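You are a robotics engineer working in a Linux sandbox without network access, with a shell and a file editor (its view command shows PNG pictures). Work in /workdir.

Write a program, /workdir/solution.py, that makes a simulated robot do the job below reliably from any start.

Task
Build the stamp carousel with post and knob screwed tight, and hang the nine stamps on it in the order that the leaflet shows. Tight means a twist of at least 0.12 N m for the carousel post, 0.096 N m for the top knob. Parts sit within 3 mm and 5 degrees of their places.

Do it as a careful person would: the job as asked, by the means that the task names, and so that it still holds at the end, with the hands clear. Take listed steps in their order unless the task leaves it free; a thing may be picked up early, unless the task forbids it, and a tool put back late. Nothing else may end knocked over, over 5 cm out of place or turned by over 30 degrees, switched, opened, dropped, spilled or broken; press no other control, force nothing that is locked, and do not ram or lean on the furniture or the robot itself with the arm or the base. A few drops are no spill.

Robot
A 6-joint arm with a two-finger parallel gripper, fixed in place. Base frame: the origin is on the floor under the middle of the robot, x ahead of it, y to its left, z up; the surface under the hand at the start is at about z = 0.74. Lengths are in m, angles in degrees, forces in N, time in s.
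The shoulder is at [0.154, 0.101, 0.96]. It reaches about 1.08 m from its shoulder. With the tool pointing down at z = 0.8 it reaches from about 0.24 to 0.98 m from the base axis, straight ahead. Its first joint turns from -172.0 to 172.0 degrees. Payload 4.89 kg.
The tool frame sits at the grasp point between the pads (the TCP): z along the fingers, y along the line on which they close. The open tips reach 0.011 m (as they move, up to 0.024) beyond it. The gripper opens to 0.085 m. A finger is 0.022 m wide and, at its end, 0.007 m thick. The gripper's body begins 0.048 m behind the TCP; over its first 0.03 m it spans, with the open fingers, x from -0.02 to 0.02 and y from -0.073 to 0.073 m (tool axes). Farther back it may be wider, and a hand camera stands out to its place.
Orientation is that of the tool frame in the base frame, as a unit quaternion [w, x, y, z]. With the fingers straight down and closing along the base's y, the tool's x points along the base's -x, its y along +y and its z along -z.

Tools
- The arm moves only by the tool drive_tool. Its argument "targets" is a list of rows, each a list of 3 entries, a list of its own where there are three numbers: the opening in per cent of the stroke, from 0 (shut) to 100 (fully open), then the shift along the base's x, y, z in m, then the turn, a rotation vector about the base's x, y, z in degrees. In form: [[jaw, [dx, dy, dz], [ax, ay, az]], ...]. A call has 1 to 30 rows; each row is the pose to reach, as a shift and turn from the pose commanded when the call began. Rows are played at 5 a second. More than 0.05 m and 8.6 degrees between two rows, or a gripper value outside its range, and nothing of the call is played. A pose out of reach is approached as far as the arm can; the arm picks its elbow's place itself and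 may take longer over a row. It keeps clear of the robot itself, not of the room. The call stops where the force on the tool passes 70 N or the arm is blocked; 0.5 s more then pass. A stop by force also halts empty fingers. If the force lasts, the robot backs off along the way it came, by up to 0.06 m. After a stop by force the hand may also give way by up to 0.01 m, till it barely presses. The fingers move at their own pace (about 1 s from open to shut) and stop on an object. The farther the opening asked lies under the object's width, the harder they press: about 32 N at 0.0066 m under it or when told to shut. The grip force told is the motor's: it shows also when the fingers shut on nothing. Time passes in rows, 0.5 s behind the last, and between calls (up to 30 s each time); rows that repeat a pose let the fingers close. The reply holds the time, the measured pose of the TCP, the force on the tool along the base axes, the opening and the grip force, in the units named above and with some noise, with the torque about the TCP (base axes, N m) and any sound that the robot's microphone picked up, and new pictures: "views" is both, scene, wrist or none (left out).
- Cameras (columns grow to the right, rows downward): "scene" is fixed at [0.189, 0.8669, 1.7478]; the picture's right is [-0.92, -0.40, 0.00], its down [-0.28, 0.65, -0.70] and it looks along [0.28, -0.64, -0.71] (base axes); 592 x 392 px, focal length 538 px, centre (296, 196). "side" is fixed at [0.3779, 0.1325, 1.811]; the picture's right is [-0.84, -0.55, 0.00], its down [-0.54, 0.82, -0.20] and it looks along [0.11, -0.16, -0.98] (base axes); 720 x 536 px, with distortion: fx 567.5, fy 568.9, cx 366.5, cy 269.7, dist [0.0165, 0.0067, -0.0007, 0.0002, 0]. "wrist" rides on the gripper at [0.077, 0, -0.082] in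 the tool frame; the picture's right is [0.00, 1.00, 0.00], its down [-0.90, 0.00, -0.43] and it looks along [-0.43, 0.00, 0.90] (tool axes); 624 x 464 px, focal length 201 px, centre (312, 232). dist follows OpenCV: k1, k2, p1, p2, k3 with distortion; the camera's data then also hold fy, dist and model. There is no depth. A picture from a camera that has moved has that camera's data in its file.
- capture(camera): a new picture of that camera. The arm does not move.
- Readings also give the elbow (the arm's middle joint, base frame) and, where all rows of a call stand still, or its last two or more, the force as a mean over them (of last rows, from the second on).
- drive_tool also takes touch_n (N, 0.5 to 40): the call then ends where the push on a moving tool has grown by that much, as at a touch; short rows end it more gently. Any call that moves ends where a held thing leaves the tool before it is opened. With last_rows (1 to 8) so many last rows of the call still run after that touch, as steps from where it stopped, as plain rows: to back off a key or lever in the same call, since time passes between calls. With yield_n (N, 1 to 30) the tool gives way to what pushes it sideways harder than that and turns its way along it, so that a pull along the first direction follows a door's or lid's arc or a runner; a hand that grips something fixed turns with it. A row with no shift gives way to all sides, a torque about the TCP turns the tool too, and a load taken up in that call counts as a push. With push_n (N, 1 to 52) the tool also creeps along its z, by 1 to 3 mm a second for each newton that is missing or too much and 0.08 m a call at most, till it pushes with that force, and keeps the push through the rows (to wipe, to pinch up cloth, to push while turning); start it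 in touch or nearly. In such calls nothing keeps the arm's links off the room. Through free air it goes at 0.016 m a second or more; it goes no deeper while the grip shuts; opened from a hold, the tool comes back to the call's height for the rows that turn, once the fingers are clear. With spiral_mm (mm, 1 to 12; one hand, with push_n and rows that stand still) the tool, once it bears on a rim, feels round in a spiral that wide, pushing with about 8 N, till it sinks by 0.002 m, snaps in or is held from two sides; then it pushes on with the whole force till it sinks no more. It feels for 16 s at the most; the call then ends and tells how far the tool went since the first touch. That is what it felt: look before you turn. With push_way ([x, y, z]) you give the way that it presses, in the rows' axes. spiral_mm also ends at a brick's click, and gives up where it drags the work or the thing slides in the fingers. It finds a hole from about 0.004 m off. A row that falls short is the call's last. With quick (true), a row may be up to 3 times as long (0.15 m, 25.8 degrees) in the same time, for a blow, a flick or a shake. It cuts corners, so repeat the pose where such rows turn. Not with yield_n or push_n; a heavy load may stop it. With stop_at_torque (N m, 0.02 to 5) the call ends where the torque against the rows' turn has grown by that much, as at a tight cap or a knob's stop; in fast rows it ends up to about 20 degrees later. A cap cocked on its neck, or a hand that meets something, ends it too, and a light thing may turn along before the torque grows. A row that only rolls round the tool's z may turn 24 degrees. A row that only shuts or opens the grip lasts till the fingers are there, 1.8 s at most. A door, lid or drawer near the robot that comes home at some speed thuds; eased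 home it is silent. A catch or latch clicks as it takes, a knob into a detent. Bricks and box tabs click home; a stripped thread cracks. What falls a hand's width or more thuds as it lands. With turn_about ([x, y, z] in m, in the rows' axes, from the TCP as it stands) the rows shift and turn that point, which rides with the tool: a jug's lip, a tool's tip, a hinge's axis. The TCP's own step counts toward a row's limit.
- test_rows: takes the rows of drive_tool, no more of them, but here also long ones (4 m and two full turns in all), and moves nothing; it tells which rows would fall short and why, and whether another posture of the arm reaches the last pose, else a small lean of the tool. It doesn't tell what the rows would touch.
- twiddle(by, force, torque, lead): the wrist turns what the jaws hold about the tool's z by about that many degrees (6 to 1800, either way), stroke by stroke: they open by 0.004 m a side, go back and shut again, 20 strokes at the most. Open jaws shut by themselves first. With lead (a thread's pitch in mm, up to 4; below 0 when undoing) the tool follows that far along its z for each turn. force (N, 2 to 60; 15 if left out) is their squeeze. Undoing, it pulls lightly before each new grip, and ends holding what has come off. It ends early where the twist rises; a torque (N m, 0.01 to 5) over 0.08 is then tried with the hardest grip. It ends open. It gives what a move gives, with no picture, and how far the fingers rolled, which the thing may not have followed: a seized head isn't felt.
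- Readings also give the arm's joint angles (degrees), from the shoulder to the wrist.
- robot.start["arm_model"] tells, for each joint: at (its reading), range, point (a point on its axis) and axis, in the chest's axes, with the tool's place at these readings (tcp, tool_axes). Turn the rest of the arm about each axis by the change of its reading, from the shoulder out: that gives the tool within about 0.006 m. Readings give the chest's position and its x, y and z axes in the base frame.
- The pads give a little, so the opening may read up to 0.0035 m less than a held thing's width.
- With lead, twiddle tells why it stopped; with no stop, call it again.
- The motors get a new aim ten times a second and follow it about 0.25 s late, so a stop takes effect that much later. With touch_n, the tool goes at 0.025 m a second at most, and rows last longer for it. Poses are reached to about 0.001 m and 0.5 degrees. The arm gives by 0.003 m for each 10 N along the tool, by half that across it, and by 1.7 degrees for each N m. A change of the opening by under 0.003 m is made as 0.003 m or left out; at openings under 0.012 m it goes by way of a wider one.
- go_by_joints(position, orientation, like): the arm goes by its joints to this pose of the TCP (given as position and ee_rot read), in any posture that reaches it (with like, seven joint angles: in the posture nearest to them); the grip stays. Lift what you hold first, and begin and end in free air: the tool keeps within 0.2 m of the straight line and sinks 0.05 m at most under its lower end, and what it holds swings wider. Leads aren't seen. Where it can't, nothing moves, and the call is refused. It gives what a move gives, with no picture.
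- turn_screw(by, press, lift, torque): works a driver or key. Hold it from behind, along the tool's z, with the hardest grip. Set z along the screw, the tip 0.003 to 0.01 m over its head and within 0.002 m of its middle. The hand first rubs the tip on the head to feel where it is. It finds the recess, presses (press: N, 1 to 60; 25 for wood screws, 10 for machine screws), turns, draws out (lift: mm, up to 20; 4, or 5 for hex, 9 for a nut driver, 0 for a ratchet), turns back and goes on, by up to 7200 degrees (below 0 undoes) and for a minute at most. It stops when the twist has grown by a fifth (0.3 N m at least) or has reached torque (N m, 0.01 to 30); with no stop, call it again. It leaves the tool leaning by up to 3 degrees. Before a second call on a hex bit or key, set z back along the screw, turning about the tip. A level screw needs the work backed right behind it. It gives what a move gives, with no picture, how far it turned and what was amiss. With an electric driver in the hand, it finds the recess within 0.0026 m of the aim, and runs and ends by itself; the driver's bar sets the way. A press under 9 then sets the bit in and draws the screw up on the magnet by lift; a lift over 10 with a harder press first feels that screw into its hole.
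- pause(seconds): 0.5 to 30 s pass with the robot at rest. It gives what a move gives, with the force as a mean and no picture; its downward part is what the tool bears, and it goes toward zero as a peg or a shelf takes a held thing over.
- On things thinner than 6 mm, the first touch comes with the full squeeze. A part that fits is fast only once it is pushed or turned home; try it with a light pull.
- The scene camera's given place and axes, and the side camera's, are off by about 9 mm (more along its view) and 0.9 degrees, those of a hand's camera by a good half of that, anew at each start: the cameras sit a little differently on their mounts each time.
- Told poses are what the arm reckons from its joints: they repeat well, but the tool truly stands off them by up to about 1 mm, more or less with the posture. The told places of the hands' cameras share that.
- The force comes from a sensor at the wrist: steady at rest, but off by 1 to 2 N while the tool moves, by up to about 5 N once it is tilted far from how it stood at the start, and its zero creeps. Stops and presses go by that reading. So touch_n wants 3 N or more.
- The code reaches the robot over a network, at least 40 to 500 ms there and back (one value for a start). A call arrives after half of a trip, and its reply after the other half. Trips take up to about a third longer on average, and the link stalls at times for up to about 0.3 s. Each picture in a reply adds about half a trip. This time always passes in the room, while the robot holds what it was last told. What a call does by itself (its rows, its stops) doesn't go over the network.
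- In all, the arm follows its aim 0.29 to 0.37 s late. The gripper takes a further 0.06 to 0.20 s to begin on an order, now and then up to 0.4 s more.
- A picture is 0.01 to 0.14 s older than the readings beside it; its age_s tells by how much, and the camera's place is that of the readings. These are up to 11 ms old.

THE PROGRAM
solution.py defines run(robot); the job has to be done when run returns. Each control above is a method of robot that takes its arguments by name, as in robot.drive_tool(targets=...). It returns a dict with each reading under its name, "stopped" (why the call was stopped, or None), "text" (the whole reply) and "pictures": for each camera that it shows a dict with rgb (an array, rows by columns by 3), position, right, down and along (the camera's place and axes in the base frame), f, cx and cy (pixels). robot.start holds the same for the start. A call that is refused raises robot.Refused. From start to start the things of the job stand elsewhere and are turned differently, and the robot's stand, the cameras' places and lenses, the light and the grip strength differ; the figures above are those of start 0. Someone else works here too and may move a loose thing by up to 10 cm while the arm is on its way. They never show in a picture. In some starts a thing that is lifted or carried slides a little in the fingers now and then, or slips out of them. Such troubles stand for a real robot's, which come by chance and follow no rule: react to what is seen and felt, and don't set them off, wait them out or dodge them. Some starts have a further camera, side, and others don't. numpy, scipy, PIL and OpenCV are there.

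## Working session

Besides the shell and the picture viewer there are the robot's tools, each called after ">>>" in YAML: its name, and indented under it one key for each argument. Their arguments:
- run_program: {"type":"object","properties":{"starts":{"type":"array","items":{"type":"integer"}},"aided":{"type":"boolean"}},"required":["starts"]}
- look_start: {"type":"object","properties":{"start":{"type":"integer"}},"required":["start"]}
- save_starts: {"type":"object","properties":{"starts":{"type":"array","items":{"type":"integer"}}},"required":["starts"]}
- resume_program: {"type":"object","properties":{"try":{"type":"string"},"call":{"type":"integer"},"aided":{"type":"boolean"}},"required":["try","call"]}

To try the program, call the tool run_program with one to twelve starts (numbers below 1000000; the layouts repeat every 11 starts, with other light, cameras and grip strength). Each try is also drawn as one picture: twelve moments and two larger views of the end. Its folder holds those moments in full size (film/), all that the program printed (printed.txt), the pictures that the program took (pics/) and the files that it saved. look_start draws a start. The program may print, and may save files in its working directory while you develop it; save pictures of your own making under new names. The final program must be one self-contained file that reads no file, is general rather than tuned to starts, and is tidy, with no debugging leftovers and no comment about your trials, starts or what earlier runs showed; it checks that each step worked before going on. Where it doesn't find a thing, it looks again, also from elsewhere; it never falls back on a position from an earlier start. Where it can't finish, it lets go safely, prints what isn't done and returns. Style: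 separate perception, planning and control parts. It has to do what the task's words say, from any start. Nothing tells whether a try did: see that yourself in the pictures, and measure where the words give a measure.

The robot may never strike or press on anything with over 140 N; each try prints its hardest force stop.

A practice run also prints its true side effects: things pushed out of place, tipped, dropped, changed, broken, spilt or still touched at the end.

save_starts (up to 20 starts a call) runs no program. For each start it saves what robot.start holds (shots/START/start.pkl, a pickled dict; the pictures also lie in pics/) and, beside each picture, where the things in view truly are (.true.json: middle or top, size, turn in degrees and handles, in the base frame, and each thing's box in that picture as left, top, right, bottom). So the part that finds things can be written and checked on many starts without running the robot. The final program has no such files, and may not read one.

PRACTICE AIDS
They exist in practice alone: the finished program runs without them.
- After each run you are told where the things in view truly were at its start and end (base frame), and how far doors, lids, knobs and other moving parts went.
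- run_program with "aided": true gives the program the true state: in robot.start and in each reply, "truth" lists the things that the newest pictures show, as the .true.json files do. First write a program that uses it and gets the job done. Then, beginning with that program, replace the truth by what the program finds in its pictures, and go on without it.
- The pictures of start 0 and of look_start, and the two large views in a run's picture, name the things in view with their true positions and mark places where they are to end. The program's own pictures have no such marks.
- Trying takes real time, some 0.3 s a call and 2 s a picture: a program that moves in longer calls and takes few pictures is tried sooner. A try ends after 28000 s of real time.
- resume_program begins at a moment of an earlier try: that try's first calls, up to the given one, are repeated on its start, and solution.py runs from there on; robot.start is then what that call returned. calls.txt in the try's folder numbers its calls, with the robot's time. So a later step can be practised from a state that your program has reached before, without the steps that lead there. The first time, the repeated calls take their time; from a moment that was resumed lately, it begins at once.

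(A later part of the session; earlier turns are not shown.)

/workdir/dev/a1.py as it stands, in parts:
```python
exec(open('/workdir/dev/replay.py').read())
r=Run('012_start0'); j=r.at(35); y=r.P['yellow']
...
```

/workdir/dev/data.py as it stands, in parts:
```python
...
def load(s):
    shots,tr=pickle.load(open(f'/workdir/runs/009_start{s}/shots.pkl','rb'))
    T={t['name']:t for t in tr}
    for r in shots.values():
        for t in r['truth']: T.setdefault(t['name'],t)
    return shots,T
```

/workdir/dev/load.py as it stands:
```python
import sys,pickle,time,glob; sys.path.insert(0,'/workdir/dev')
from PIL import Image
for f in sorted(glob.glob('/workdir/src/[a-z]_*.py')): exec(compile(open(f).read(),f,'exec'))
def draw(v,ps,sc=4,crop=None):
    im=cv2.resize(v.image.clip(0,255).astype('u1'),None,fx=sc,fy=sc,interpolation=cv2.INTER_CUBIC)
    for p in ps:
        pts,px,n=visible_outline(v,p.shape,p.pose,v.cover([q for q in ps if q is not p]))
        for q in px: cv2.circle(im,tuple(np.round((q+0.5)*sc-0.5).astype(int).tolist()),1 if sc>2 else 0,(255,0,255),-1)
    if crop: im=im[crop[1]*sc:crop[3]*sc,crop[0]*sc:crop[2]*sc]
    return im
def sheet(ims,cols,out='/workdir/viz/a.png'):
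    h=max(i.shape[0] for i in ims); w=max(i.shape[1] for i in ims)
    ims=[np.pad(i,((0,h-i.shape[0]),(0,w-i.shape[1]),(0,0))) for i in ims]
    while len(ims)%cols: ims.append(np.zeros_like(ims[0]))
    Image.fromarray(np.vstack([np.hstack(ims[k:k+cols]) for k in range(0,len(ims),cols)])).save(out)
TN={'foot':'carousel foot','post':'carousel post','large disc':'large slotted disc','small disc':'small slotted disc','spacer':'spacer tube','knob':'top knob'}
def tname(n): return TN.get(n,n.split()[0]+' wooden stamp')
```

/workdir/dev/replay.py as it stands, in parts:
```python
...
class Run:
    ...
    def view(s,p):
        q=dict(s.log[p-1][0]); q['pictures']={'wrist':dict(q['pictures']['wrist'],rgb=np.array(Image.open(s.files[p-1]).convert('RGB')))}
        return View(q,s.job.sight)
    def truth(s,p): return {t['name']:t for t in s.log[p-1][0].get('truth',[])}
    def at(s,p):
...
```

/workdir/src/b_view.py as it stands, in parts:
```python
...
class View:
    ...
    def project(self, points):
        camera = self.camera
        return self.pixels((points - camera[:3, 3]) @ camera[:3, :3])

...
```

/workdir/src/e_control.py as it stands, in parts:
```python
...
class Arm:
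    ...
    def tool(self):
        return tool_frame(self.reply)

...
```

```bash
cd /workdir && python3 -c "
import pickle; s=pickle.load(open('shots/0/start.pkl','rb')); print(s['arm_model']['range'])"; sed -n '/== post/,$p' runs/013_start25/log.txt | cut -c1-220 | head -30; for s in 22 23 24 26 28 29 30 31 32; do echo "--- $s"; sed -n '/== post/,/== large/p' runs/013_start$s/log.txt | grep -E "twiddle|wrench|RECOVER|measure" | cut -c1-170; done
```

```text
[[-170.0, 170.0], [-95.0, 112.0], [0.0, 0.0], [2.0, 164.0], [-66.0, 273.0], [-170.0, 170.0], [-175.0, 175.0]]
  43.0 c20 p10 == post
  75.0 c22 p11  follow post 1 True 1.47 [0.8424, -0.1642, 0.835] lean 0.0 ERR [0.4, -1.2, 0.0] tilt 0 yaw -90.0
  86.7 c27 p11  took post [0.842, -0.164, 0.898, -150.0, 0.0] off [-0.2, 0.8, -0.3] 0.0099 [-0.2, 0.2, 0.3]
  92.1 c29 p12  grip post 1.34 d [-0.2, 0.5, 0.5] th -0.8 w 0.0099 [0.7472, -0.0515, 0.8828] lean 0.8 ERR [0.2, -1.5, -0.2] tilt 1 yaw -75.0
  98.7 c33 p12    drive_tool post [0.7473, -0.0484, 0.9247] [-1.3, 1.3, 0.7] 0.0099 stopped in row 6: the force on the tool changed by as much a  [] 
  98.7 c33 p12  seated [-0.3, 0.8, -0.5] [0.747, -0.048, 0.925, -135.183, -0.555]
 159.6 c34 p12    twiddle None [0.7463, -0.0494, 0.9223] [-0.3, 0.2, 0.1] 0.016  930.0 [] 
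 207.6 c35 p12    twiddle None [0.7445, -0.0491, 0.9203] [-0.1, 0.3, -0.2] 0.0166 the twist at the wrist rose to the torque asked for 519.0 [] 
 212.3 c38 p13  measure post 1.55 [-0.1, 0.4, -5.7] [0.747, -0.0499, 0.857] lean 0.0 ERR [-2.0, -3.9, 0.0] tilt 0 yaw -66.0
 217.4 c40 p14  measure post 1.22 [0.3, 0.7, -4.9] [0.747, -0.0499, 0.857] lean 0.0 ERR [-2.0, -3.9, 0.0] tilt 0 yaw -66.0
 217.4 c40 p14 RECOVER <run_path>.Trouble: it is not seen in its place ['mount_post', 'leave_at']
 219.6 c41 p14 LOOK_ROUND ['post']
 228.5 c45 p16  find post 2 1.38 [0.749, -0.0474, 0.835] lean 0.0 ERR [0.0, -1.4, -22.0] tilt 0 yaw -66.0
 234.4 c47 p17  follow post 1 True 1.56 [0.7508, -0.0483, 0.835] lean 0.0 ERR [1.8, -2.3, -22.0] tilt 0 yaw -66.0
 246.2 c52 p17  took post [0.751, -0.048, 0.898, 0.0, 0.0] off [-0.4, 1.1, 0.7] 0.0099 [-0.2, 2.5, 0.7]
 250.8 c54 p18  grip post 1.40 d [-0.3, -0.5, -2.3] th -1.4 w 0.0099 [0.7489, -0.0511, 0.8842] lean 1.5 ERR [3.9, -1.1, -19.8] tilt 0 yaw -65.0
 257.6 c58 p18  seated [1.0, -0.3, -4.4] [0.747, -0.049, 0.919, 0.118, -1.49]
 287.5 c59 p18    twiddle None [0.7443, -0.0491, 0.9182] [-0.5, 0.4, 0.2] 0.0157 it turns too hard, or the strokes slip, at about 0.14 N m 188.0 [] 
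 292.3 c62 p19  measure post 0.78 [-0.4, -0.4, -0.8] [0.747, -0.0499, 0.857] lean 0.0 ERR [4.0, -1.9, 0.0] tilt 0 yaw 128.0
 297.4 c64 p20  measure post 1.05 [-1.2, -0.0, -2.0] [0.747, -0.0499, 0.857] lean 0.0 ERR [4.0, -1.9, 0.0] tilt 0 yaw 128.0
 323.3 c76 p20    drive_tool None [0.7397, -0.0493, 0.8289] [0.0, 0.3, 1.9] 0.0221 stopped in row 14: the torque grew by the amount asked; the   [] 
 329.4 c81 p20  wrench 0.028 [0.74, -0.049, 0.829, 2.249, 38.07]
 342.8 c90 p20    drive_tool None [0.7397, -0.0506, 0.8287] [0.1, 0.5, 1.6] 0.0218 stopped in row 3: the torque grew by the amount asked; the c  [] 
 348.8 c95 p20  wrench 0.188 [0.74, -0.051, 0.829, 14.349, 38.115]
 352.8 c97 p20 == large disc
 357.1 c99 p21  follow yellow stamp 1 True 1.29 [0.6505, -0.1172, 0.7805] lean 0.0 ERR [0.5, -2.2, 0.5] tilt 0 yaw 109.0
 365.3 c102 p21  took yellow stamp [0.65, -0.117, 0.819, 15.0, 0.0] off [0.4, -0.1, -0.2] 0.025 [-0.1, 0.4, 0.7]
 365.3 c102 p21  set_down yellow stamp 0
 371.5 c104 p22  grip yellow stamp 1.70 d [-0.3, -0.1, 0.3] th 0.2 w 0.025 [0.6474, -0.3603, 0.8054] lean 0.4 ERR [0.4, -1.3, -0.6] tilt 1 yaw 94.0
 375.8 c106 p22    drive_tool yellow stamp [0.6469, -0.3607, 0.819] [-0.2, 0.2, 0.9] 0.025 stopped in row 9: the force on the tool changed by as much a  [] 
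--- 22
 164.6 c32 p11    twiddle None [0.5975, 0.0014, 0.9231] [-0.2, -0.3, -0.8] 0.016  930.0 [] 
 235.3 c33 p11    twiddle None [0.597, 0.0037, 0.9224] [-0.2, -0.2, -0.4] 0.016 it turns too hard, or the strokes slip, at about 0.11 N m 593.0 [] 
 240.8 c36 p12  measure post 1.36 [0.8, 0.3, 1.6] [0.596, 0.0007, 0.8567] lean 0.0 ERR [-3.0, -0.3, -0.3] tilt 0 yaw -63.0
 278.5 c53 p12  wrench 0.280 [0.598, 0.008, 0.828, -91.637, 37.943]
--- 23
 156.3 c30 p11    twiddle None [0.6971, -0.098, 0.9222] [0.1, -1.1, -0.2] 0.016  940.0 [] 
 206.2 c31 p11    twiddle None [0.6972, -0.0982, 0.921] [-0.1, -0.1, 0.6] 0.016 the twist at the wrist rose to the torque asked for 504.0 [] 
 211.3 c34 p12  measure post 1.45 [-0.1, 0.0, -1.0] [0.6979, -0.0972, 0.857] lean 0.0 ERR [0.9, 0.8, 0.0] tilt 0 yaw -65.0
 242.4 c49 p12  wrench 0.014 [0.69, -0.099, 0.828, 6.709, 38.002]
 261.4 c63 p12  wrench 0.026 [0.691, -0.099, 0.828, 12.74, 38.034]
 279.8 c77 p12  wrench 0.114 [0.691, -0.1, 0.828, 14.639, 37.979]
 298.2 c91 p12  wrench 0.164 [0.691, -0.099, 0.828, 13.808, 38.094]
--- 24
 157.4 c30 p11    twiddle None [0.6474, -0.0979, 0.9227] [0.5, 0.0, 1.2] 0.0159  920.0 [] 
 218.6 c31 p11    twiddle None [0.6477, -0.0994, 0.9217] [0.8, 0.5, 0.9] 0.0159  633.0 [] 
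 250.9 c32 p11    twiddle None [0.6465, -0.0992, 0.9217] [-0.3, 0.2, 0.8] 0.0159 it turns too hard, or the strokes slip, at about 0.12 N m 175.0 [] 
 256.0 c35 p12  measure post 1.32 [0.1, -0.1, -1.5] [0.6474, -0.0986, 0.8569] lean 0.0 ERR [0.4, -0.6, -0.1] tilt 0 yaw -74.0
 295.9 c53 p12  wrench 0.076 [0.64, -0.1, 0.828, 9.292, 38.447]
 316.2 c67 p12  wrench 0.150 [0.641, -0.102, 0.829, 29.39, 38.117]
 335.2 c81 p12  wrench 0.052 [0.641, -0.102, 0.829, 30.032, 38.301]
 354.2 c95 p12  wrench 0.138 [0.641, -0.102, 0.828, 29.769, 37.802]
 358.2 c97 p12 RECOVER <run_path>.Trouble: it is not tight ['mount_post', 'tighten_post']
 393.6 c116 p14  wrench 0.110 [0.641, -0.102, 0.829, 29.691, 37.944]
 412.6 c130 p14  wrench 0.082 [0.641, -0.102, 0.828, 29.796, 37.934]
 431.6 c144 p14  wrench 0.128 [0.641, -0.102, 0.828, 29.76, 37.906]
 450.7 c158 p14  wrench 0.144 [0.641, -0.102, 0.828, 30.023, 38.056]
--- 26
  82.4 c26 p11 RECOVER <run_path>.Trouble: it has shifted in the fingers ['mount_post', 'slip_on']
 222.1 c56 p18    twiddle None [0.648, 0.0519, 0.9213] [0.0, 0.3, 1.2] 0.0159  880.0 [] 
 269.7 c57 p18    twiddle None [0.6468, 0.0513, 0.9197] [0.5, -0.1, 0.7] 0.0157 the twist at the wrist rose to the torque asked for 500.0 [] 
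 274.4 c60 p19  measure post 1.53 [-0.1, -0.0, -0.7] [0.6462, 0.052, 0.8569] lean 0.0 ERR [-0.8, -0.0, -0.1] tilt 0 yaw -74.0
 301.9 c76 p19  wrench 0.106 [0.644, 0.059, 0.829, -65.008, 37.798]
 320.0 c90 p19  wrench 0.016 [0.643, 0.059, 0.829, -63.616, 37.886]
 340.1 c104 p19  wrench 0.040 [0.644, 0.059, 0.828, -65.7, 38.017]
 357.1 c118 p19  wrench 0.150 [0.643, 0.059, 0.829, -60.316, 38.034]
--- 28
 155.6 c31 p12    twiddle None [0.7472, -0.0477, 0.9222] [0.0, 0.2, 0.0] 0.016  930.0 [] 
 223.7 c32 p12    twiddle None [0.7471, -0.0478, 0.9218] [-0.2, 0.7, -0.3] 0.0168 the twist at the wrist rose to the torque asked for 597.0 [] 
 228.4 c35 p13  measure post 1.57 [0.1, -0.0, -1.6] [0.7458, -0.0479, 0.857] lean 0.0 ERR [-1.2, 0.1, -0.0] tilt 0 yaw -62.0
 255.0 c49 p13  wrench 0.082 [0.738, -0.049, 0.828, 7.51, 38.03]
 275.5 c63 p13  wrench 0.134 [0.739, -0.049, 0.829, 11.039, 37.887]
 295.9 c77 p13  wrench 0.174 [0.739, -0.049, 0.829, 10.56, 37.854]
 314.9 c91 p13  wrench 0.194 [0.738, -0.05, 0.829, 14.321, 37.886]
--- 29
  90.8 c27 p11 RECOVER <run_path>.Trouble: it has shifted in the fingers ['mount_post', 'slip_on']
 141.2 c48 p16 RECOVER <run_path>.Trouble: it slipped out of the fingers ['mount_post', 'slip_on', 'travel', 'move', '_play', '_call', '_call']
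 176.7 c62 p20 RECOVER <run_path>.Trouble: it has shifted in the fingers ['mount_post', 'slip_on']
 301.0 c88 p26    twiddle None [0.7479, 0.0519, 0.9231] [0.4, -1.1, 0.4] 0.0161  1060.0 [] 
 349.4 c89 p26    twiddle None [0.7472, 0.0522, 0.9226] [-0.3, -0.3, 0.4] 0.0161 the twist at the wrist rose to the torque asked for 407.0 [] 
 354.6 c92 p27  measure post 1.38 [0.1, 0.0, -1.0] [0.7476, 0.0505, 0.857] lean 0.0 ERR [0.6, -1.5, -0.0] tilt 0 yaw -87.0
 388.2 c108 p27  wrench 0.236 [0.741, 0.046, 0.828, 46.113, 38.211]
--- 30
 173.8 c37 p14    twiddle None [0.7472, -0.048, 0.9222] [-0.2, 0.0, 0.0] 0.0157  1070.0 [] 
 218.8 c38 p14    twiddle None [0.7472, -0.0475, 0.9217] [-0.3, -0.1, 0.1] 0.0157 the twist at the wrist rose to the torque asked for 361.0 [] 
 223.5 c41 p15  measure post 1.53 [0.1, -0.0, -1.0] [0.7481, -0.0475, 0.8576] lean 0.0 ERR [1.1, 0.5, 0.6] tilt 0 yaw -81.0
 255.2 c58 p15  wrench 0.030 [0.743, -0.053, 0.829, 50.603, 38.1]
 273.9 c72 p15  wrench 0.112 [0.744, -0.053, 0.829, 59.553, 38.237]
 292.0 c86 p15  wrench 0.234 [0.744, -0.054, 0.829, 59.406, 38.223]
--- 31
 170.1 c35 p13    twiddle None [0.747, -0.0487, 0.9221] [0.3, 0.1, -1.1] 0.0156  1070.0 [] 
 217.6 c36 p13    twiddle None [0.7468, -0.0485, 0.9217] [0.3, -0.1, -1.5] 0.016 the twist at the wrist rose to the torque asked for 387.0 [] 
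 222.4 c39 p14  measure post 1.49 [0.1, -0.0, -0.9] [0.7474, -0.0491, 0.857] lean 0.0 ERR [0.4, -1.1, -0.0] tilt 0 yaw -78.0
 253.7 c56 p14  wrench 0.182 [0.74, -0.049, 0.828, 2.429, 38.066]
--- 32
 153.6 c32 p12    twiddle None [0.7959, -0.0987, 0.9212] [0.1, 0.7, 0.3] 0.0155  920.0 [] 
 201.0 c33 p12    twiddle None [0.7965, -0.0985, 0.9192] [0.2, 1.2, 0.6] 0.0155 the twist at the wrist rose to the torque asked for 484.0 [] 
 205.4 c36 p13  measure post 1.11 [0.1, -0.1, -1.4] [0.7969, -0.0978, 0.8564] lean 0.0 ERR [-0.1, 0.2, -0.6] tilt 0 yaw -80.0
 236.4 c54 p13  wrench 0.016 [0.79, -0.099, 0.827, 5.983, 38.11]
 253.4 c68 p13  wrench 0.168 [0.79, -0.1, 0.828, 14.349, 38.115]
 269.9 c82 p13  wrench 0.128 [0.79, -0.1, 0.828, 14.345, 38.222]
 286.2 c96 p13  wrench 0.210 [0.79, -0.1, 0.828, 14.718, 38.259]
```

```bash
cd /workdir && echo 22; sed -n '/== spacer/,$p' runs/013_start22/log.txt | cut -c1-200 | head -32; echo 26; sed -n '/== post/,/twiddle/p;/== blue/,/RECOVER.*room/p' runs/013_start26/log.txt | cut -c1-200;  sed -n '/== white/,$p' runs/013_start26/log.txt | cut -c1-200 | head -16; echo 27;  sed -n '/== post/,$p' runs/013_start27/log.txt | cut -c1-200 | head -24
```

```text
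22
 690.4 c207 p43 == spacer
 697.9 c209 p44  follow spacer 1 True 1.65 [0.7099, 0.0895, 0.7807] lean 0.0 ERR [-2.1, -2.5, -0.3] tilt 0 yaw -90.0
 710.6 c214 p44  took spacer [0.708, 0.086, 0.811, -120.0, -20.0] off [0.2, -0.2, 0.5] 0.0232 [0.2, 0.8, -1.1]
 710.6 c214 p44  set_down spacer 0
 716.2 c216 p45  grip spacer 1.87 d [1.3, -0.3, 2.1] th -0.3 w 0.0232 [0.6465, 0.1568, 0.804] lean 0.3 ERR [-0.5, -1.2, -2.0] tilt 1 yaw -90.0
 721.0 c218 p45    drive_tool spacer [0.6435, 0.1492, 0.8113] [-0.2, 0.6, -1.3] 0.0227 stopped in row 9: the force on the tool changed by as much a  [] 
 726.7 c221 p46  follow spacer 1 True 1.65 [0.646, 0.1542, 0.7807] lean 0.0 ERR [-2.0, -1.8, -0.3] tilt 0 yaw -90.0
 731.1 c223 p47  follow spacer 1 True 1.87 [0.6466, 0.1545, 0.7807] lean 0.0 ERR [-1.4, -1.5, -0.3] tilt 0 yaw -90.0
 743.4 c228 p47  took spacer [0.647, 0.154, 0.812, -120.0, 0.0] off [0.8, -0.2, 0.5] 0.0232 [-0.4, -0.4, 0.6]
 752.0 c231 p48  grip spacer 1.86 d [0.1, -1.0, 1.9] th -0.1 w 0.0232 [0.5949, 0.0005, 0.9964] lean 0.1 ERR [-0.1, -2.5, -1.6] tilt 0 yaw -31.0
 759.7 c235 p48    drive_tool spacer [0.5966, 0.0003, 1.0056] [-0.3, -0.3, 0.8] 0.0232 stopped in row 7: the force on the tool changed by as much a  [] 
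 761.0 c236 p49  grip spacer 1.89 d [-0.2, -0.1, 0.5] th 0.3 w 0.0232 [0.5958, -0.0004, 0.9716] lean 0.2 ERR [-0.2, -2.4, -2.4] tilt 0 yaw -30.0
 770.4 c237 p49    drive_tool spacer [0.598, -0.0006, 0.9378] [2.1, -1.8, 0.6] 0.0227   [] chest axes: [[1.0, 0.0, 0.0], [0.0, 1.0, 0.0001], [0.0, -0.0001, 1.0]]
 773.0 c238 p49    drive_tool spacer [0.5981, -0.0008, 0.9147] [0.9, -0.9, 0.1] 0.0227 stopped in row 8: the force on the tool changed by as much a  [] 
 773.0 c238 p49  seated [1.4, -2.2, -2.0] [0.598, -0.001, 0.915, -59.746, 0.099]
 778.8 c241 p50  turn large disc 5 -2.0 true -2
 778.8 c241 p50  measure spacer 1.78 [0.0, -0.1, 0.6] [0.596, 0.0007, 0.8827] lean 0.0 ERR [-2.0, 0.7, -0.3] tilt 0 yaw -28.0
 778.8 c241 p50 == small disc
 784.1 c243 p51  follow small disc 1 True 1.89 [0.6361, -0.2246, 0.7557] lean 0.0 spin 0.0 ERR [-0.9, -1.6, -0.3] tilt 0 yaw -90.0
 796.9 c248 p51  took small disc [0.636, -0.225, 0.774, -60.0, 0.0] off [0.1, 0.2, 0.7] 0.028 [-1.1, 0.5, -0.1]
 805.7 c251 p52  grip small disc 1.51 d [0.5, -0.8, -0.7] th -0.0 w 0.028 [0.5946, 0.0018, 0.9752] lean 0.0 spin -0.7 ERR [-0.4, -0.2, 1.2] tilt 0 yaw -91.0
 814.4 c255 p52    drive_tool small disc [0.5978, 0.0002, 0.9461] [-0.2, 0.1, -1.5] 0.0272 stopped in row 12: the force on the tool changed by as much   [] 
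 814.4 c255 p52  seated [0.8, -0.5, 0.8] [0.598, 0.0, 0.946, -59.333, 0.0]
 820.1 c258 p53  turn large disc 5 -2.0 true -2
 820.1 c258 p53  turn small disc 0 -5.5 true -6
 820.1 c258 p53  measure small disc 1.59 [0.5, -0.2, 2.1] [0.596, 0.0007, 0.9277] lean 0.0 spin -5.5 ERR [-2.0, -0.3, -0.3] tilt 0 yaw -96.0
 820.1 c258 p53 == knob
 825.9 c260 p54  follow knob 1 True 1.37 [0.652, -0.3716, 0.7527] lean 0.0 ERR [-1.0, -0.6, -0.3] tilt 66 yaw -159.0
 838.6 c265 p54  took knob [0.652, -0.372, 0.771, -60.0, 0.0] off [0.2, 0.0, -0.6] 0.0304 [-0.1, -0.2, 0.1]
 848.6 c268 p55  grip knob 1.36 d [0.4, 0.3, 1.8] th -2.0 w 0.0304 [0.596, 0.0011, 0.9748] lean 1.8 ERR [-1.0, -0.9, -2.2] tilt 65 yaw -145.0
 856.1 c272 p55    drive_tool knob [0.5971, -0.0006, 0.975] [0.2, -0.7, 0.0] 0.0304 stopped in row 5: the force on the tool changed by as much a  [] 
 856.1 c272 p55  seated [0.8, -0.5, -2.3] [0.597, -0.001, 0.975, -45.029, -1.639]
26
  36.9 c18 p9 == post
  67.8 c20 p10  follow post 1 True 1.55 [0.7422, -0.0624, 0.8349] lean 0.0 ERR [0.2, 0.6, -0.1] tilt 0 yaw -90.0
  77.3 c24 p10  took post [0.742, -0.062, 0.898, -150.0, 0.0] off [-0.4, -0.4, 0.1] 0.01 [0.7, -0.6, 0.7]
  82.4 c26 p11  grip post 1.11 d [4.1, -0.5, 0.1] th -6.1 w 0.01 [0.6439, 0.0519, 0.8835] lean 5.9 ERR [-2.1, -1.1, 0.5] tilt 0 yaw -89.0
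  82.4 c26 p11 RECOVER <run_path>.Trouble: it has shifted in the fingers ['mount_post', 'slip_on']
  82.4 c26 p11  set_down post 0
  87.7 c28 p12  grip post 1.24 d [0.8, 0.2, 4.1] th 3.2 w 0.01 [0.6706, -0.1058, 0.8565] lean 3.1 ERR [2.6, 1.2, -3.5] tilt 6 yaw -90.0
  91.8 c30 p12    drive_tool post [0.6611, -0.1108, 0.8985] [0.8, -0.3, 1.0] 0.01 stopped in row 10: the force on the tool changed by as much   [] 
  96.5 c33 p13  follow post 1 True 1.33 [0.667, -0.1068, 0.8349] lean 0.0 ERR [-1.0, 0.2, -0.1] tilt 0 yaw -90.0
  98.8 c34 p13 LOOK_ROUND []
 116.3 c41 p16  follow post 1 True 1.66 [0.6667, -0.1072, 0.8349] lean 0.0 ERR [-1.3, -0.2, -0.1] tilt 0 yaw -90.0
 127.5 c46 p16  took post [0.667, -0.107, 0.898, 0.0, 0.0] off [-0.6, 0.2, 0.1] 0.01 [0.1, -0.1, 1.0]
 132.9 c48 p17  grip post 1.68 d [0.3, 0.1, 0.6] th -0.5 w 0.01 [0.6468, 0.052, 0.8821] lean 0.5 ERR [-1.2, -0.0, -0.9] tilt 0 yaw -90.0
 138.9 c52 p17    drive_tool post [0.6463, 0.0509, 0.9281] [0.7, 0.2, 1.1] 0.01 stopped in row 6: the force on the tool changed by as much a  [] 
 139.9 c53 p18  grip post 1.57 d [0.4, -0.1, 0.1] th 0.3 w 0.01 [0.6455, 0.0508, 0.8645] lean 0.5 ERR [-1.5, -0.2, -0.5] tilt 1 yaw -90.0
 157.4 c54 p18    drive_tool post [0.6458, 0.0517, 0.925] [3.1, 2.2, 4.4] 0.01   [] chest axes: [[1.0, 0.0, 0.0], [0.0, 1.0, -0.0001], [0.0, 0.0001, 1.0]]
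 158.5 c55 p18    drive_tool post [0.6459, 0.0517, 0.9249] [0.2, 0.1, 1.0] 0.01 stopped in row 3: the force on the tool changed by as much a  [] 
 158.5 c55 p18  seated [-3.6, -0.2, -0.6] [0.646, 0.052, 0.925, 0.0, -1.375]
 222.1 c56 p18    twiddle None [0.648, 0.0519, 0.9213] [0.0, 0.3, 1.2] 0.0159  880.0 [] 
 474.5 c169 p29 == blue stamp
 478.4 c171 p30  follow blue stamp 1 True 1.84 [0.6955, -0.1215, 0.7804] lean 0.0 ERR [-0.5, -0.5, 0.4] tilt 0 yaw -94.0
 489.1 c176 p30  took blue stamp [0.695, -0.122, 0.819, 0.0, 0.0] off [-0.2, 0.3, -0.2] 0.0248 [0.4, 0.0, 1.3]
 492.1 c177 p30    drive_tool blue stamp [0.7626, -0.001, 0.939] [0.0, 0.2, 1.0] 0.0 stopped in row 11: the held thing left the tool; the command  ['heard: thud'] 
 492.1 c177 p30 RECOVER <run_path>.Trouble: it slipped out of the fingers ['hang', 'travel', 'move', '_play', '_call', '_call']
 494.1 c178 p30 LOOK_ROUND ['blue stamp']
 502.6 c182 p32  find blue stamp 2 1.58 [0.6814, -0.0462, 0.7589] lean 92.4 ERR [-0.6, -0.2, -0.1] tilt 92 yaw -106.0
 506.6 c184 p33  turn large disc 0 0.3 true 0
 506.6 c184 p33 RECOVER <run_path>.Trouble: there is no room to take it ['hang', 'fetch', 'approach', 'choose', 'restaging']
1096.0 c368 p78 == white stamp
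1100.9 c370 p79  follow white stamp 1 True 1.87 [0.6209, 0.3932, 0.7804] lean 0.0 ERR [-1.1, 0.2, 0.4] tilt 0 yaw 165.0
1111.7 c375 p79  took white stamp [0.621, 0.393, 0.819, -75.0, 0.0] off [0.1, 0.2, 0.2] 0.0248 [1.4, 0.9, 1.2]
1117.4 c377 p80  grip white stamp 0.72 d [-1.1, -0.0, -1.6] th 1.1 w 0.0243 [0.6463, 0.1364, 0.9221] lean 1.1 ERR [0.3, -4.6, 3.1] tilt 3 yaw 146.0
1127.4 c382 p80    drive_tool white stamp [0.6469, 0.0995, 0.9495] [0.8, -0.2, 3.2] 0.0243 stopped in row 7: the force on the tool changed by as much a  [] 
1132.1 c385 p81  turn large disc 4 0.7 true 0
1132.1 c385 p81  turn small disc 1 -0.9 true -1
1132.1 c385 p81  measure white stamp 0.70 [-1.0, 1.4, -3.2] [0.647, 0.0979, 0.9089] lean 0.0 ERR [-0.0, -6.1, -2.1] tilt 2 yaw 146.0
1137.1 c387 p82  turn large disc 4 0.3 true 0
1137.1 c387 p82  turn small disc 1 -1.0 true -1
1137.1 c387 p82  measure white stamp 0.66 [-0.7, 2.0, -2.0] [0.647, 0.0979, 0.9089] lean 0.0 ERR [0.0, -6.1, -2.1] tilt 2 yaw 146.0
1137.1 c387 p82 RECOVER <run_path>.Trouble: it is not seen in its place ['hang', 'leave_at']
1137.1 c387 p82 LOOK_ROUND ['white stamp']
1145.7 c391 p84  find white stamp 2 0.94 None true [0.647, 0.104, 0.911] 2
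1159.5 c396 p86  find white stamp 4 0.89 None true [0.647, 0.104, 0.911] 2
1181.9 c405 p90  find white stamp 8 0.71 None true [0.647, 0.104, 0.911] 2
27
  37.1 c18 p9 == post
  69.5 c20 p10  follow post 1 True 1.47 [0.7414, -0.1632, 0.8353] lean 0.0 ERR [-0.6, -0.2, 0.3] tilt 0 yaw -90.0
  80.6 c25 p10  took post [0.741, -0.163, 0.898, -150.0, 0.0] off [0.2, 0.0, -0.4] 0.0099 [0.7, -0.3, 0.0]
  82.2 c26 p10    drive_tool post [0.7415, -0.163, 0.9838] [-0.1, -0.1, -0.4] 0.0 stopped in row 5: the held thing left the tool; the commande  [] 
  82.2 c26 p10 RECOVER <run_path>.Trouble: it slipped out of the fingers ['mount_post', 'slip_on', 'travel', 'move', '_play', '_call', '_call']
  84.4 c27 p10 LOOK_ROUND ['post']
  96.2 c32 p12  find post 2 0.90 None true [0.669, -0.101, 0.767] 83
 110.2 c37 p14  find post 4 0.79 None true [0.669, -0.101, 0.767] 83
 133.4 c46 p18  find post 8 0.90 None true [0.669, -0.101, 0.767] 83
 133.4 c46 p18 LOOK_ROUND ['post']
 147.9 c50 p20  find post 2 0.86 None true [0.669, -0.101, 0.767] 83
 162.2 c55 p22  find post 4 0.79 None true [0.669, -0.101, 0.767] 83
 185.4 c64 p26  find post 8 0.94 None true [0.669, -0.101, 0.767] 83
 185.4 c64 p26 RECOVER <run_path>.Trouble: it was not found ['mount_post', 'fetch', 'approach']
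 185.4 c64 p26 LOOK_ROUND ['post']
 200.1 c68 p28  find post 2 0.89 None true [0.669, -0.101, 0.767] 83
 214.6 c73 p30  find post 4 0.76 None true [0.669, -0.101, 0.767] 83
 237.7 c82 p34  find post 8 0.92 None true [0.669, -0.101, 0.767] 83
 237.7 c82 p34 slow find 4.1
 237.7 c82 p34 LOOK_ROUND ['post']
 252.6 c86 p36  find post 2 0.83 None true [0.669, -0.101, 0.767] 83
 266.9 c91 p38  find post 4 0.72 None true [0.669, -0.101, 0.767] 83
 290.4 c100 p42  find post 8 0.90 None true [0.669, -0.101, 0.767] 83
 290.4 c100 p42 slow find 4.5
```

```bash
cd /workdir && cat > dev/a2.py <<'EOF'
exec(open('/workdir/dev/replay.py').read())
# usage: run:pic[:part] ...
ims=[]
for a in sys.argv[1:]:
    n,p,*w=a.split(':'); p=int(p); r=Run(n); j=r.at(p); v=r.view(p)
    ps=[q for q in j.parts if q.pose is not None]
    if j.arm.load: ps.append(replace(j.arm.load.part,pose=v.tool@j.arm.load.grip))
    if w:
        t=r.truth(p)[tname(r.P[w[0]].name)]; c=v.project(np.array(t['centre'])).astype(int); h=int(w[1]) if len(w)>1 else 52
        c=np.clip(c,[h,h],[624-h,464-h]); ims.append(draw(v,ps if len(w)<3 else [],208//h,(c[0]-h,c[1]-h,c[0]+h,c[1]+h)))
    else: ims.append(draw(v,ps,1))
sheet(ims,3 if ims[0].shape[1]<500 else 2)
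EOF
python3 dev/a2.py 013_start22:54:knob:26 013_start22:55:knob:52 013_start26:11:post:104 013_start26:12:post:104 013_start26:80:white:104 013_start26:81:white:52 013_start27:12:post:104 013_start27:14:post:104 013_start26:33:blue:104
```

```text
(no output)
```

View /workdir/viz/a.png

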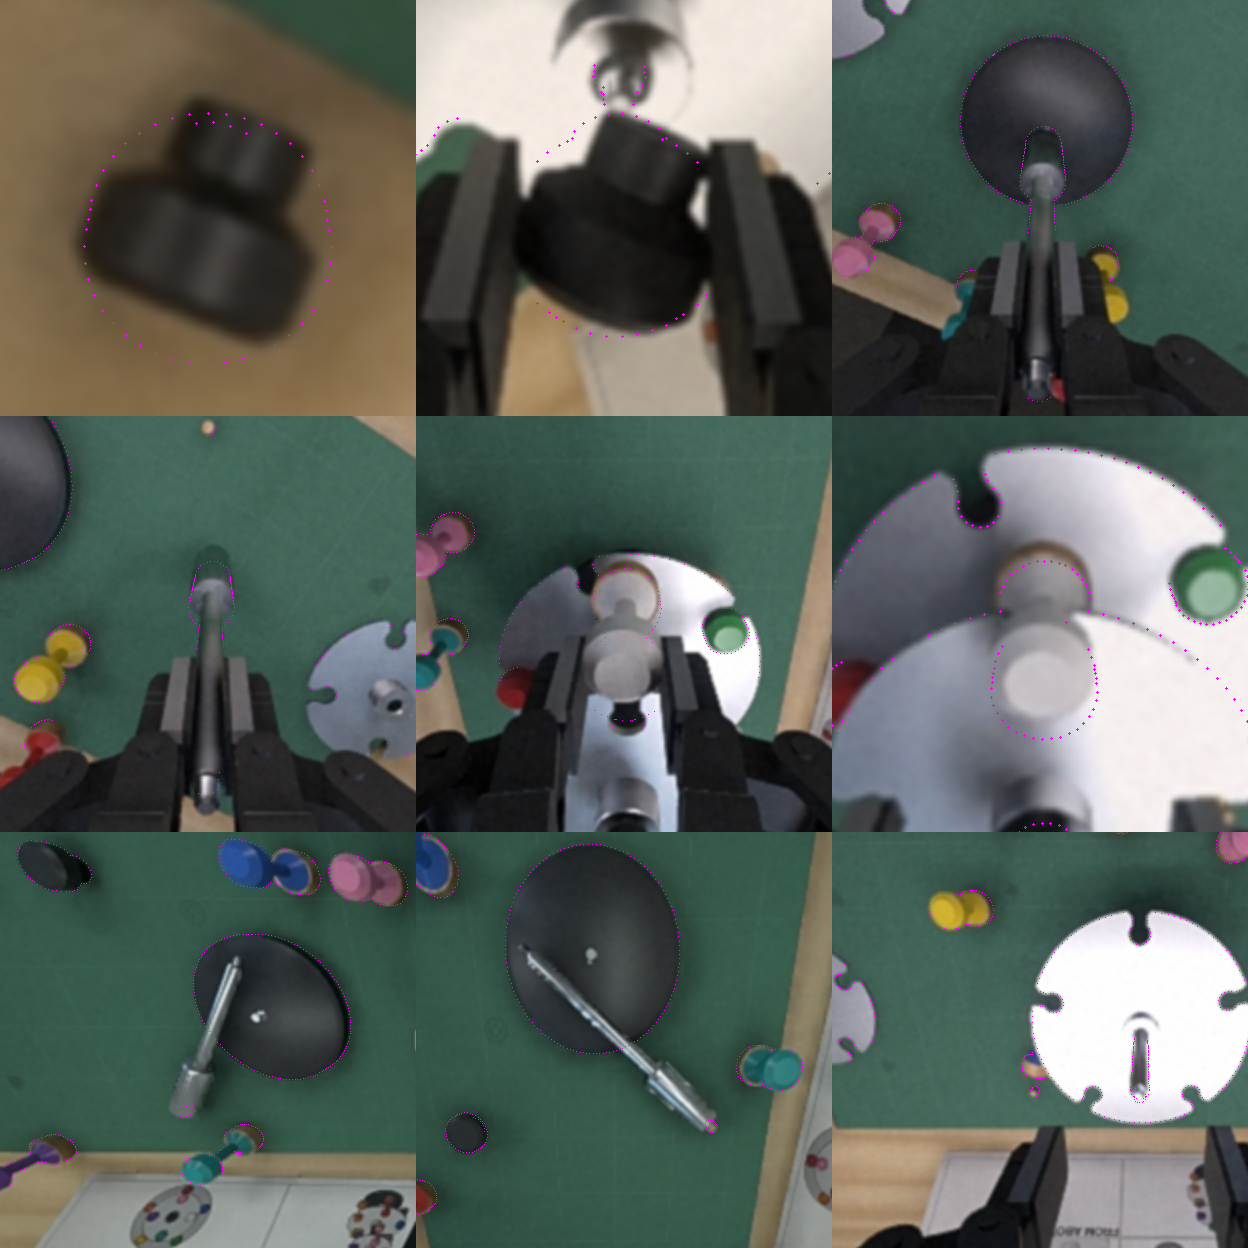

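```bash
cd /workdir && echo 29; sed -n '/== post/,/twiddle/p' runs/013_start29/log.txt | cut -c1-190;  echo 24; sed -n '/== large/,/== blue/p' runs/013_start24/log.txt | cut -c1-190 | grep -v "set_down\|drive_tool"; grep -h "follow.*False\| find" runs/013_start2[234569]/log.txt runs/013_start3?/log.txt | awk '$1>100' | grep -v None | cut -c1-170; grep " grip" runs/013_start2[2346]/log.txt | awk '{print $1,$5,$6,$7,$8,$9,$10,$11,$12,$13,$14,$(NF-7),$(NF-6),$(NF-5),$(NF-4),$(NF-3),$(NF-2)}' | grep -E "26|white" | cut -c6-140
```

```text
29
  42.0 c18 p9 == post
  72.7 c20 p10  follow post 1 True 1.36 [0.8424, -0.0639, 0.835] lean 0.0 ERR [0.4, -0.9, -0.0] tilt 0 yaw -90.0
  85.2 c25 p10  took post [0.842, -0.064, 0.898, -150.0, 0.0] off [-0.0, -0.0, -0.3] 0.0101 [-1.0, 0.3, 0.6]
  90.8 c27 p11  grip post 1.08 d [1.5, 0.7, 2.8] th -5.4 w 0.0101 [0.7442, 0.0473, 0.8808] lean 5.8 ERR [-3.8, -2.7, -2.2] tilt 0 yaw -90.0
  90.8 c27 p11 RECOVER <run_path>.Trouble: it has shifted in the fingers ['mount_post', 'slip_on']
  90.8 c27 p11  set_down post 0
  96.7 c29 p12  grip post 1.26 d [1.3, 0.9, -0.0] th 3.9 w 0.0101 [0.6832, 0.2074, 0.8602] lean 4.2 ERR [1.2, -0.6, -2.8] tilt 6 yaw -90.0
 101.2 c31 p12    drive_tool post [0.6743, 0.2048, 0.8981] [-0.8, -1.0, 1.6] 0.0101 stopped in row 10: the force on the tool changed by as much   [] 
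 106.6 c34 p13  follow post 1 True 1.16 [0.6777, 0.2057, 0.835] lean 0.0 ERR [-0.3, -1.3, -0.0] tilt 0 yaw -90.0
 109.2 c35 p13 LOOK_ROUND []
 127.1 c42 p16  follow post 1 True 1.58 [0.6783, 0.2057, 0.835] lean 0.0 ERR [0.3, -1.3, -0.0] tilt 0 yaw -90.0
 139.3 c47 p16  took post [0.678, 0.206, 0.898, 0.0, 0.0] off [0.6, -0.1, 0.4] 0.0101 [-1.0, -0.4, -0.1]
 141.2 c48 p16    drive_tool post [0.6786, 0.2053, 0.9827] [-0.9, -0.5, 0.1] 0.0 stopped in row 5: the held thing left the tool; the commande  [] 
 141.2 c48 p16 RECOVER <run_path>.Trouble: it slipped out of the fingers ['mount_post', 'slip_on', 'travel', 'move', '_play', '_call', '_call']
 143.6 c49 p16 LOOK_ROUND ['post']
 153.3 c53 p18  find post 2 1.41 [0.6784, 0.2037, 0.835] lean 0.0 ERR [0.4, -1.3, -0.0] tilt 0 yaw -99.0
 158.6 c55 p19  follow post 1 True 1.60 [0.678, 0.204, 0.835] lean 0.0 ERR [-0.0, -1.0, -0.0] tilt 0 yaw -99.0
 170.9 c60 p19  took post [0.678, 0.204, 0.898, 0.0, 0.0] off [-0.2, 0.2, 0.1] 0.0101 [-0.5, 0.3, 1.1]
 176.7 c62 p20  grip post 1.61 d [-1.2, -1.1, -0.2] th 0.2 w 0.0101 [0.7491, 0.0492, 0.8834] lean 0.3 ERR [1.1, -0.8, 0.4] tilt 0 yaw -99.0
 176.7 c62 p20 RECOVER <run_path>.Trouble: it has shifted in the fingers ['mount_post', 'slip_on']
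 176.7 c62 p20  set_down post 0
 182.6 c64 p21  grip post 1.63 d [0.6, -0.4, 1.4] th -0.3 w 0.0101 [0.6771, 0.2047, 0.8587] lean 0.0 ERR [1.1, -1.3, -1.3] tilt 0 yaw -99.0
 187.1 c66 p21    drive_tool post [0.6766, 0.2062, 0.8981] [-0.6, -0.7, 1.6] 0.0101 stopped in row 10: the force on the tool changed by as much   [] 
 192.4 c69 p22  follow post 1 True 1.62 [0.6767, 0.2047, 0.835] lean 0.0 ERR [-0.3, -1.3, -0.0] tilt 0 yaw -99.0
 195.3 c70 p22 LOOK_ROUND []
 209.9 c76 p25  follow post 1 True 1.60 [0.6765, 0.2044, 0.835] lean 0.0 ERR [-0.5, -1.6, -0.0] tilt 0 yaw -99.0
 221.9 c81 p25  took post [0.676, 0.204, 0.898, 0.0, 0.0] off [0.3, -0.2, 0.4] 0.0101 [-0.3, -0.2, 0.3]
 227.8 c83 p26  grip post 1.67 d [-0.9, -1.1, 1.5] th -0.3 w 0.0101 [0.7487, 0.049, 0.8816] lean 0.2 ERR [0.7, -1.0, -1.4] tilt 0 yaw -99.0
 234.8 c87 p26    drive_tool post [0.7474, 0.0519, 0.9257] [-2.3, 2.4, -0.7] 0.0101 stopped in row 6: the force on the tool changed by as much a  [] 
 234.8 c87 p26  seated [0.6, 0.9, -1.3] [0.747, 0.052, 0.926, 0.114, -0.458]
 301.0 c88 p26    twiddle None [0.7479, 0.0519, 0.9231] [0.4, -1.1, 0.4] 0.0161  1060.0 [] 
24
 454.7 c160 p14 == large disc
 459.1 c162 p15  follow spacer 1 True 1.67 [0.581, -0.0124, 0.7809] lean 0.0 ERR [1.0, -0.4, -0.1] tilt 0 yaw -80.0
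 469.1 c166 p15  took spacer [0.581, -0.012, 0.812, 30.0, 0.0] off [-0.8, -0.3, 0.6] 0.0229 [-0.3, 0.4, 1.2]
 474.5 c168 p16  grip spacer 1.95 d [-0.2, -0.3, 1.6] th -0.1 w 0.0229 [0.5482, 0.1312, 0.8037] lean 0.2 ERR [1.2, 0.2, -1.3] tilt 0 yaw -80.0
 484.0 c173 p17  follow spacer 1 True 1.71 [0.5474, 0.131, 0.7809] lean 0.0 ERR [0.4, 0.0, -0.1] tilt 0 yaw -80.0
 490.9 c175 p18  follow knob 1 True 1.93 [0.7735, -0.0986, 0.7589] lean 0.0 ERR [0.5, -0.6, -0.1] tilt 0 yaw 154.0
 503.8 c180 p18  took knob [0.77, -0.095, 0.777, -45.0, 20.0] off [-0.2, -0.2, 0.5] 0.0296 [0.7, 0.5, 2.4]
 513.2 c183 p19  grip knob 1.88 d [-0.2, -0.5, 1.2] th -0.9 w 0.0296 [0.6085, -0.423, 0.7827] lean 0.8 ERR [1.5, 0.0, -1.3] tilt 1 yaw -131.0
 522.6 c188 p20  follow knob 1 True 1.83 [0.6063, -0.4246, 0.7589] lean 0.0 ERR [0.3, -0.6, -0.1] tilt 0 yaw -131.0
 531.2 c191 p21  follow large disc 1 True 1.71 [0.6824, 0.101, 0.7559] lean 0.0 spin 0.0 ERR [-0.6, -1.0, -0.1] tilt 0 yaw -90.0
 545.2 c196 p21 RECOVER <run_path>.Trouble: the fingers did not close on it ['mount_large_disc', 'fetch', 'take']
 545.2 c196 p21 LOOK_ROUND []
 555.8 c200 p23  find large disc 2 1.82 [0.7175, 0.0464, 0.7559] lean 0.0 spin -0.1 ERR [-0.5, -0.6, -0.1] tilt 0 yaw -90.0
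 561.8 c202 p24  follow large disc 1 True 1.90 [0.7178, 0.0461, 0.7559] lean 0.0 spin -0.1 ERR [-0.2, -0.9, -0.1] tilt 0 yaw -90.0
 574.1 c207 p24  took large disc [0.72, 0.039, 0.776, -75.0, -32.0] off [-0.4, 0.2, -0.2] 0.0289 [-2.3, -0.5, 1.0]
 582.4 c210 p25  grip large disc 1.72 d [0.8, -0.7, -0.6] th 0.5 w 0.0289 [0.6473, -0.0994, 0.9745] lean 0.5 spin -0.2 ERR [0.3, -1.4, 0.5] tilt 0 yaw -18.0
 595.9 c215 p25  seated [0.1, 0.2, 1.3] [0.655, -0.098, 0.858, -3.006, -31.579]
 601.0 c218 p26  turn large disc 0 -0.1 true 0
 601.0 c218 p26  measure large disc 1.84 [0.1, 0.1, 1.3] [0.6474, -0.0986, 0.8379] lean 0.0 spin -0.1 ERR [0.4, -1.6, -0.1] tilt 0 yaw -18.0
 601.0 c218 p26 == blue stamp
1317.1 c422 p121  find knob 4 1.12 [0.368, -0.4256, 0.7527] lean 0.0 ERR [-193.0, -409.6, -182.3] tilt 180 yaw 153.0
1578.7 c509 p160  find knob 4 1.10 [0.3692, -0.4259, 0.7527] lean 0.0 ERR [-191.8, -409.9, -182.3] tilt 180 yaw 153.0
 555.8 c200 p23  find large disc 2 1.82 [0.7175, 0.0464, 0.7559] lean 0.0 spin -0.1 ERR [-0.5, -0.6, -0.1] tilt 0 yaw -90.0
 228.5 c45 p16  find post 2 1.38 [0.749, -0.0474, 0.835] lean 0.0 ERR [0.0, -1.4, -22.0] tilt 0 yaw -66.0
 502.6 c182 p32  find blue stamp 2 1.58 [0.6814, -0.0462, 0.7589] lean 92.4 ERR [-0.6, -0.2, -0.1] tilt 92 yaw -106.0
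 817.1 c317 p68  follow knob 1 False 1.81 [0.7803, -0.3205, 0.7527] lean 65.4 ERR [-0.7, -0.5, -0.3] tilt 66 yaw 66.0
1704.2 c599 p177  find white stamp 1 1.25 [0.794, 0.5229, 0.7534] lean 91.1 ERR [147.0, 418.9, -157.6] tilt 2 yaw 146.0
 153.3 c53 p18  find post 2 1.41 [0.6784, 0.2037, 0.835] lean 0.0 ERR [0.4, -1.3, -0.0] tilt 0 yaw -99.0
013_start23/log.txt: grip white stamp 1.02 d [0.8, -0.4, 0.8] th -0.2 ERR [-0.0, 0.6, -0.5] tilt 1
013_start24/log.txt:1101.9 white stamp 1.07 d [0.0, 0.7, 0.2] th -0.7 w ERR [0.2, -1.0, 0.0] tilt 1
013_start26/log.txt: grip post 1.11 d [4.1, -0.5, 0.1] th -6.1 w ERR [-2.1, -1.1, 0.5] tilt 0
013_start26/log.txt: grip post 1.24 d [0.8, 0.2, 4.1] th 3.2 w ERR [2.6, 1.2, -3.5] tilt 6
013_start26/log.txt: grip post 1.68 d [0.3, 0.1, 0.6] th -0.5 w ERR [-1.2, -0.0, -0.9] tilt 0
013_start26/log.txt: grip post 1.57 d [0.4, -0.1, 0.1] th 0.3 w ERR [-1.5, -0.2, -0.5] tilt 1
013_start26/log.txt: grip blue stamp 1.79 d [-0.9, -0.3, 1.5] th -0.7 ERR [0.0, -0.4, -1.5] tilt 1
013_start26/log.txt: grip yellow stamp 1.82 d [0.1, -0.6, 0.6] th -0.1 ERR [-0.1, 0.2, -0.7] tilt 1
013_start26/log.txt: grip large disc 1.82 d [0.5, -0.2, 0.1] th -0.3 ERR [-0.5, -0.4, 0.8] tilt 0
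013_start26/log.txt: grip large disc 1.85 d [0.2, 0.2, -0.2] th 0.0 ERR [-0.6, -0.1, 0.6] tilt 0
013_start26/log.txt: grip green stamp 1.72 d [-0.6, 0.2, 0.4] th -0.2 ERR [-0.1, 0.1, -0.9] tilt 1
013_start26/log.txt: grip yellow stamp 1.75 d [-0.2, -0.5, 1.2] th 0.2 ERR [-0.1, -0.0, -1.1] tilt 0
013_start26/log.txt: grip orange stamp 1.85 d [-0.8, -0.4, 0.6] th -0.6 ERR [-0.3, 0.1, -0.5] tilt 1
013_start26/log.txt: grip red stamp 1.83 d [1.2, 0.6, 0.2] th 0.2 ERR [-0.6, -0.3, -0.4] tilt 1
013_start26/log.txt: grip spacer 1.94 d [-0.6, -0.4, 1.5] th -1.1 w ERR [0.5, -0.3, -1.8] tilt 1
013_start26/log.txt: grip spacer 1.80 d [-0.7, 0.1, 0.6] th 0.2 w ERR [0.7, -0.0, -2.0] tilt 0
013_start26/log.txt: grip small disc 1.25 d [0.3, -0.7, -0.8] th 0.0 ERR [-0.8, 0.1, 0.6] tilt 0
013_start26/log.txt: grip knob 1.81 d [0.6, 0.6, -1.2] th -0.2 w ERR [-0.4, -1.7, 0.1] tilt 66
013_start26/log.txt: grip knob 1.97 d [-0.4, -0.6, 0.9] th 0.4 w ERR [-1.6, -2.0, -1.0] tilt 1
013_start26/log.txt: grip knob 1.72 d [0.1, -0.6, -0.6] th -1.4 w ERR [-0.3, 0.0, 0.6] tilt 1
013_start26/log.txt:1117.4 white stamp 0.72 d [-1.1, -0.0, -1.6] th 1.1 w ERR [0.3, -4.6, 3.1] tilt 3
013_start26/log.txt:1719.4 teal stamp 1.68 d [-0.4, 0.3, 0.8] th -0.3 w ERR [-0.1, -0.1, -1.2] tilt 0
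013_start26/log.txt:1756.1 purple stamp 1.77 d [-1.6, -0.7, 1.5] th 0.6 w ERR [-0.2, -0.3, -2.0] tilt 0
013_start26/log.txt:1792.6 pink stamp 1.85 d [0.7, 0.4, 0.4] th 0.3 w ERR [-0.2, 0.1, -0.0] tilt 0
```

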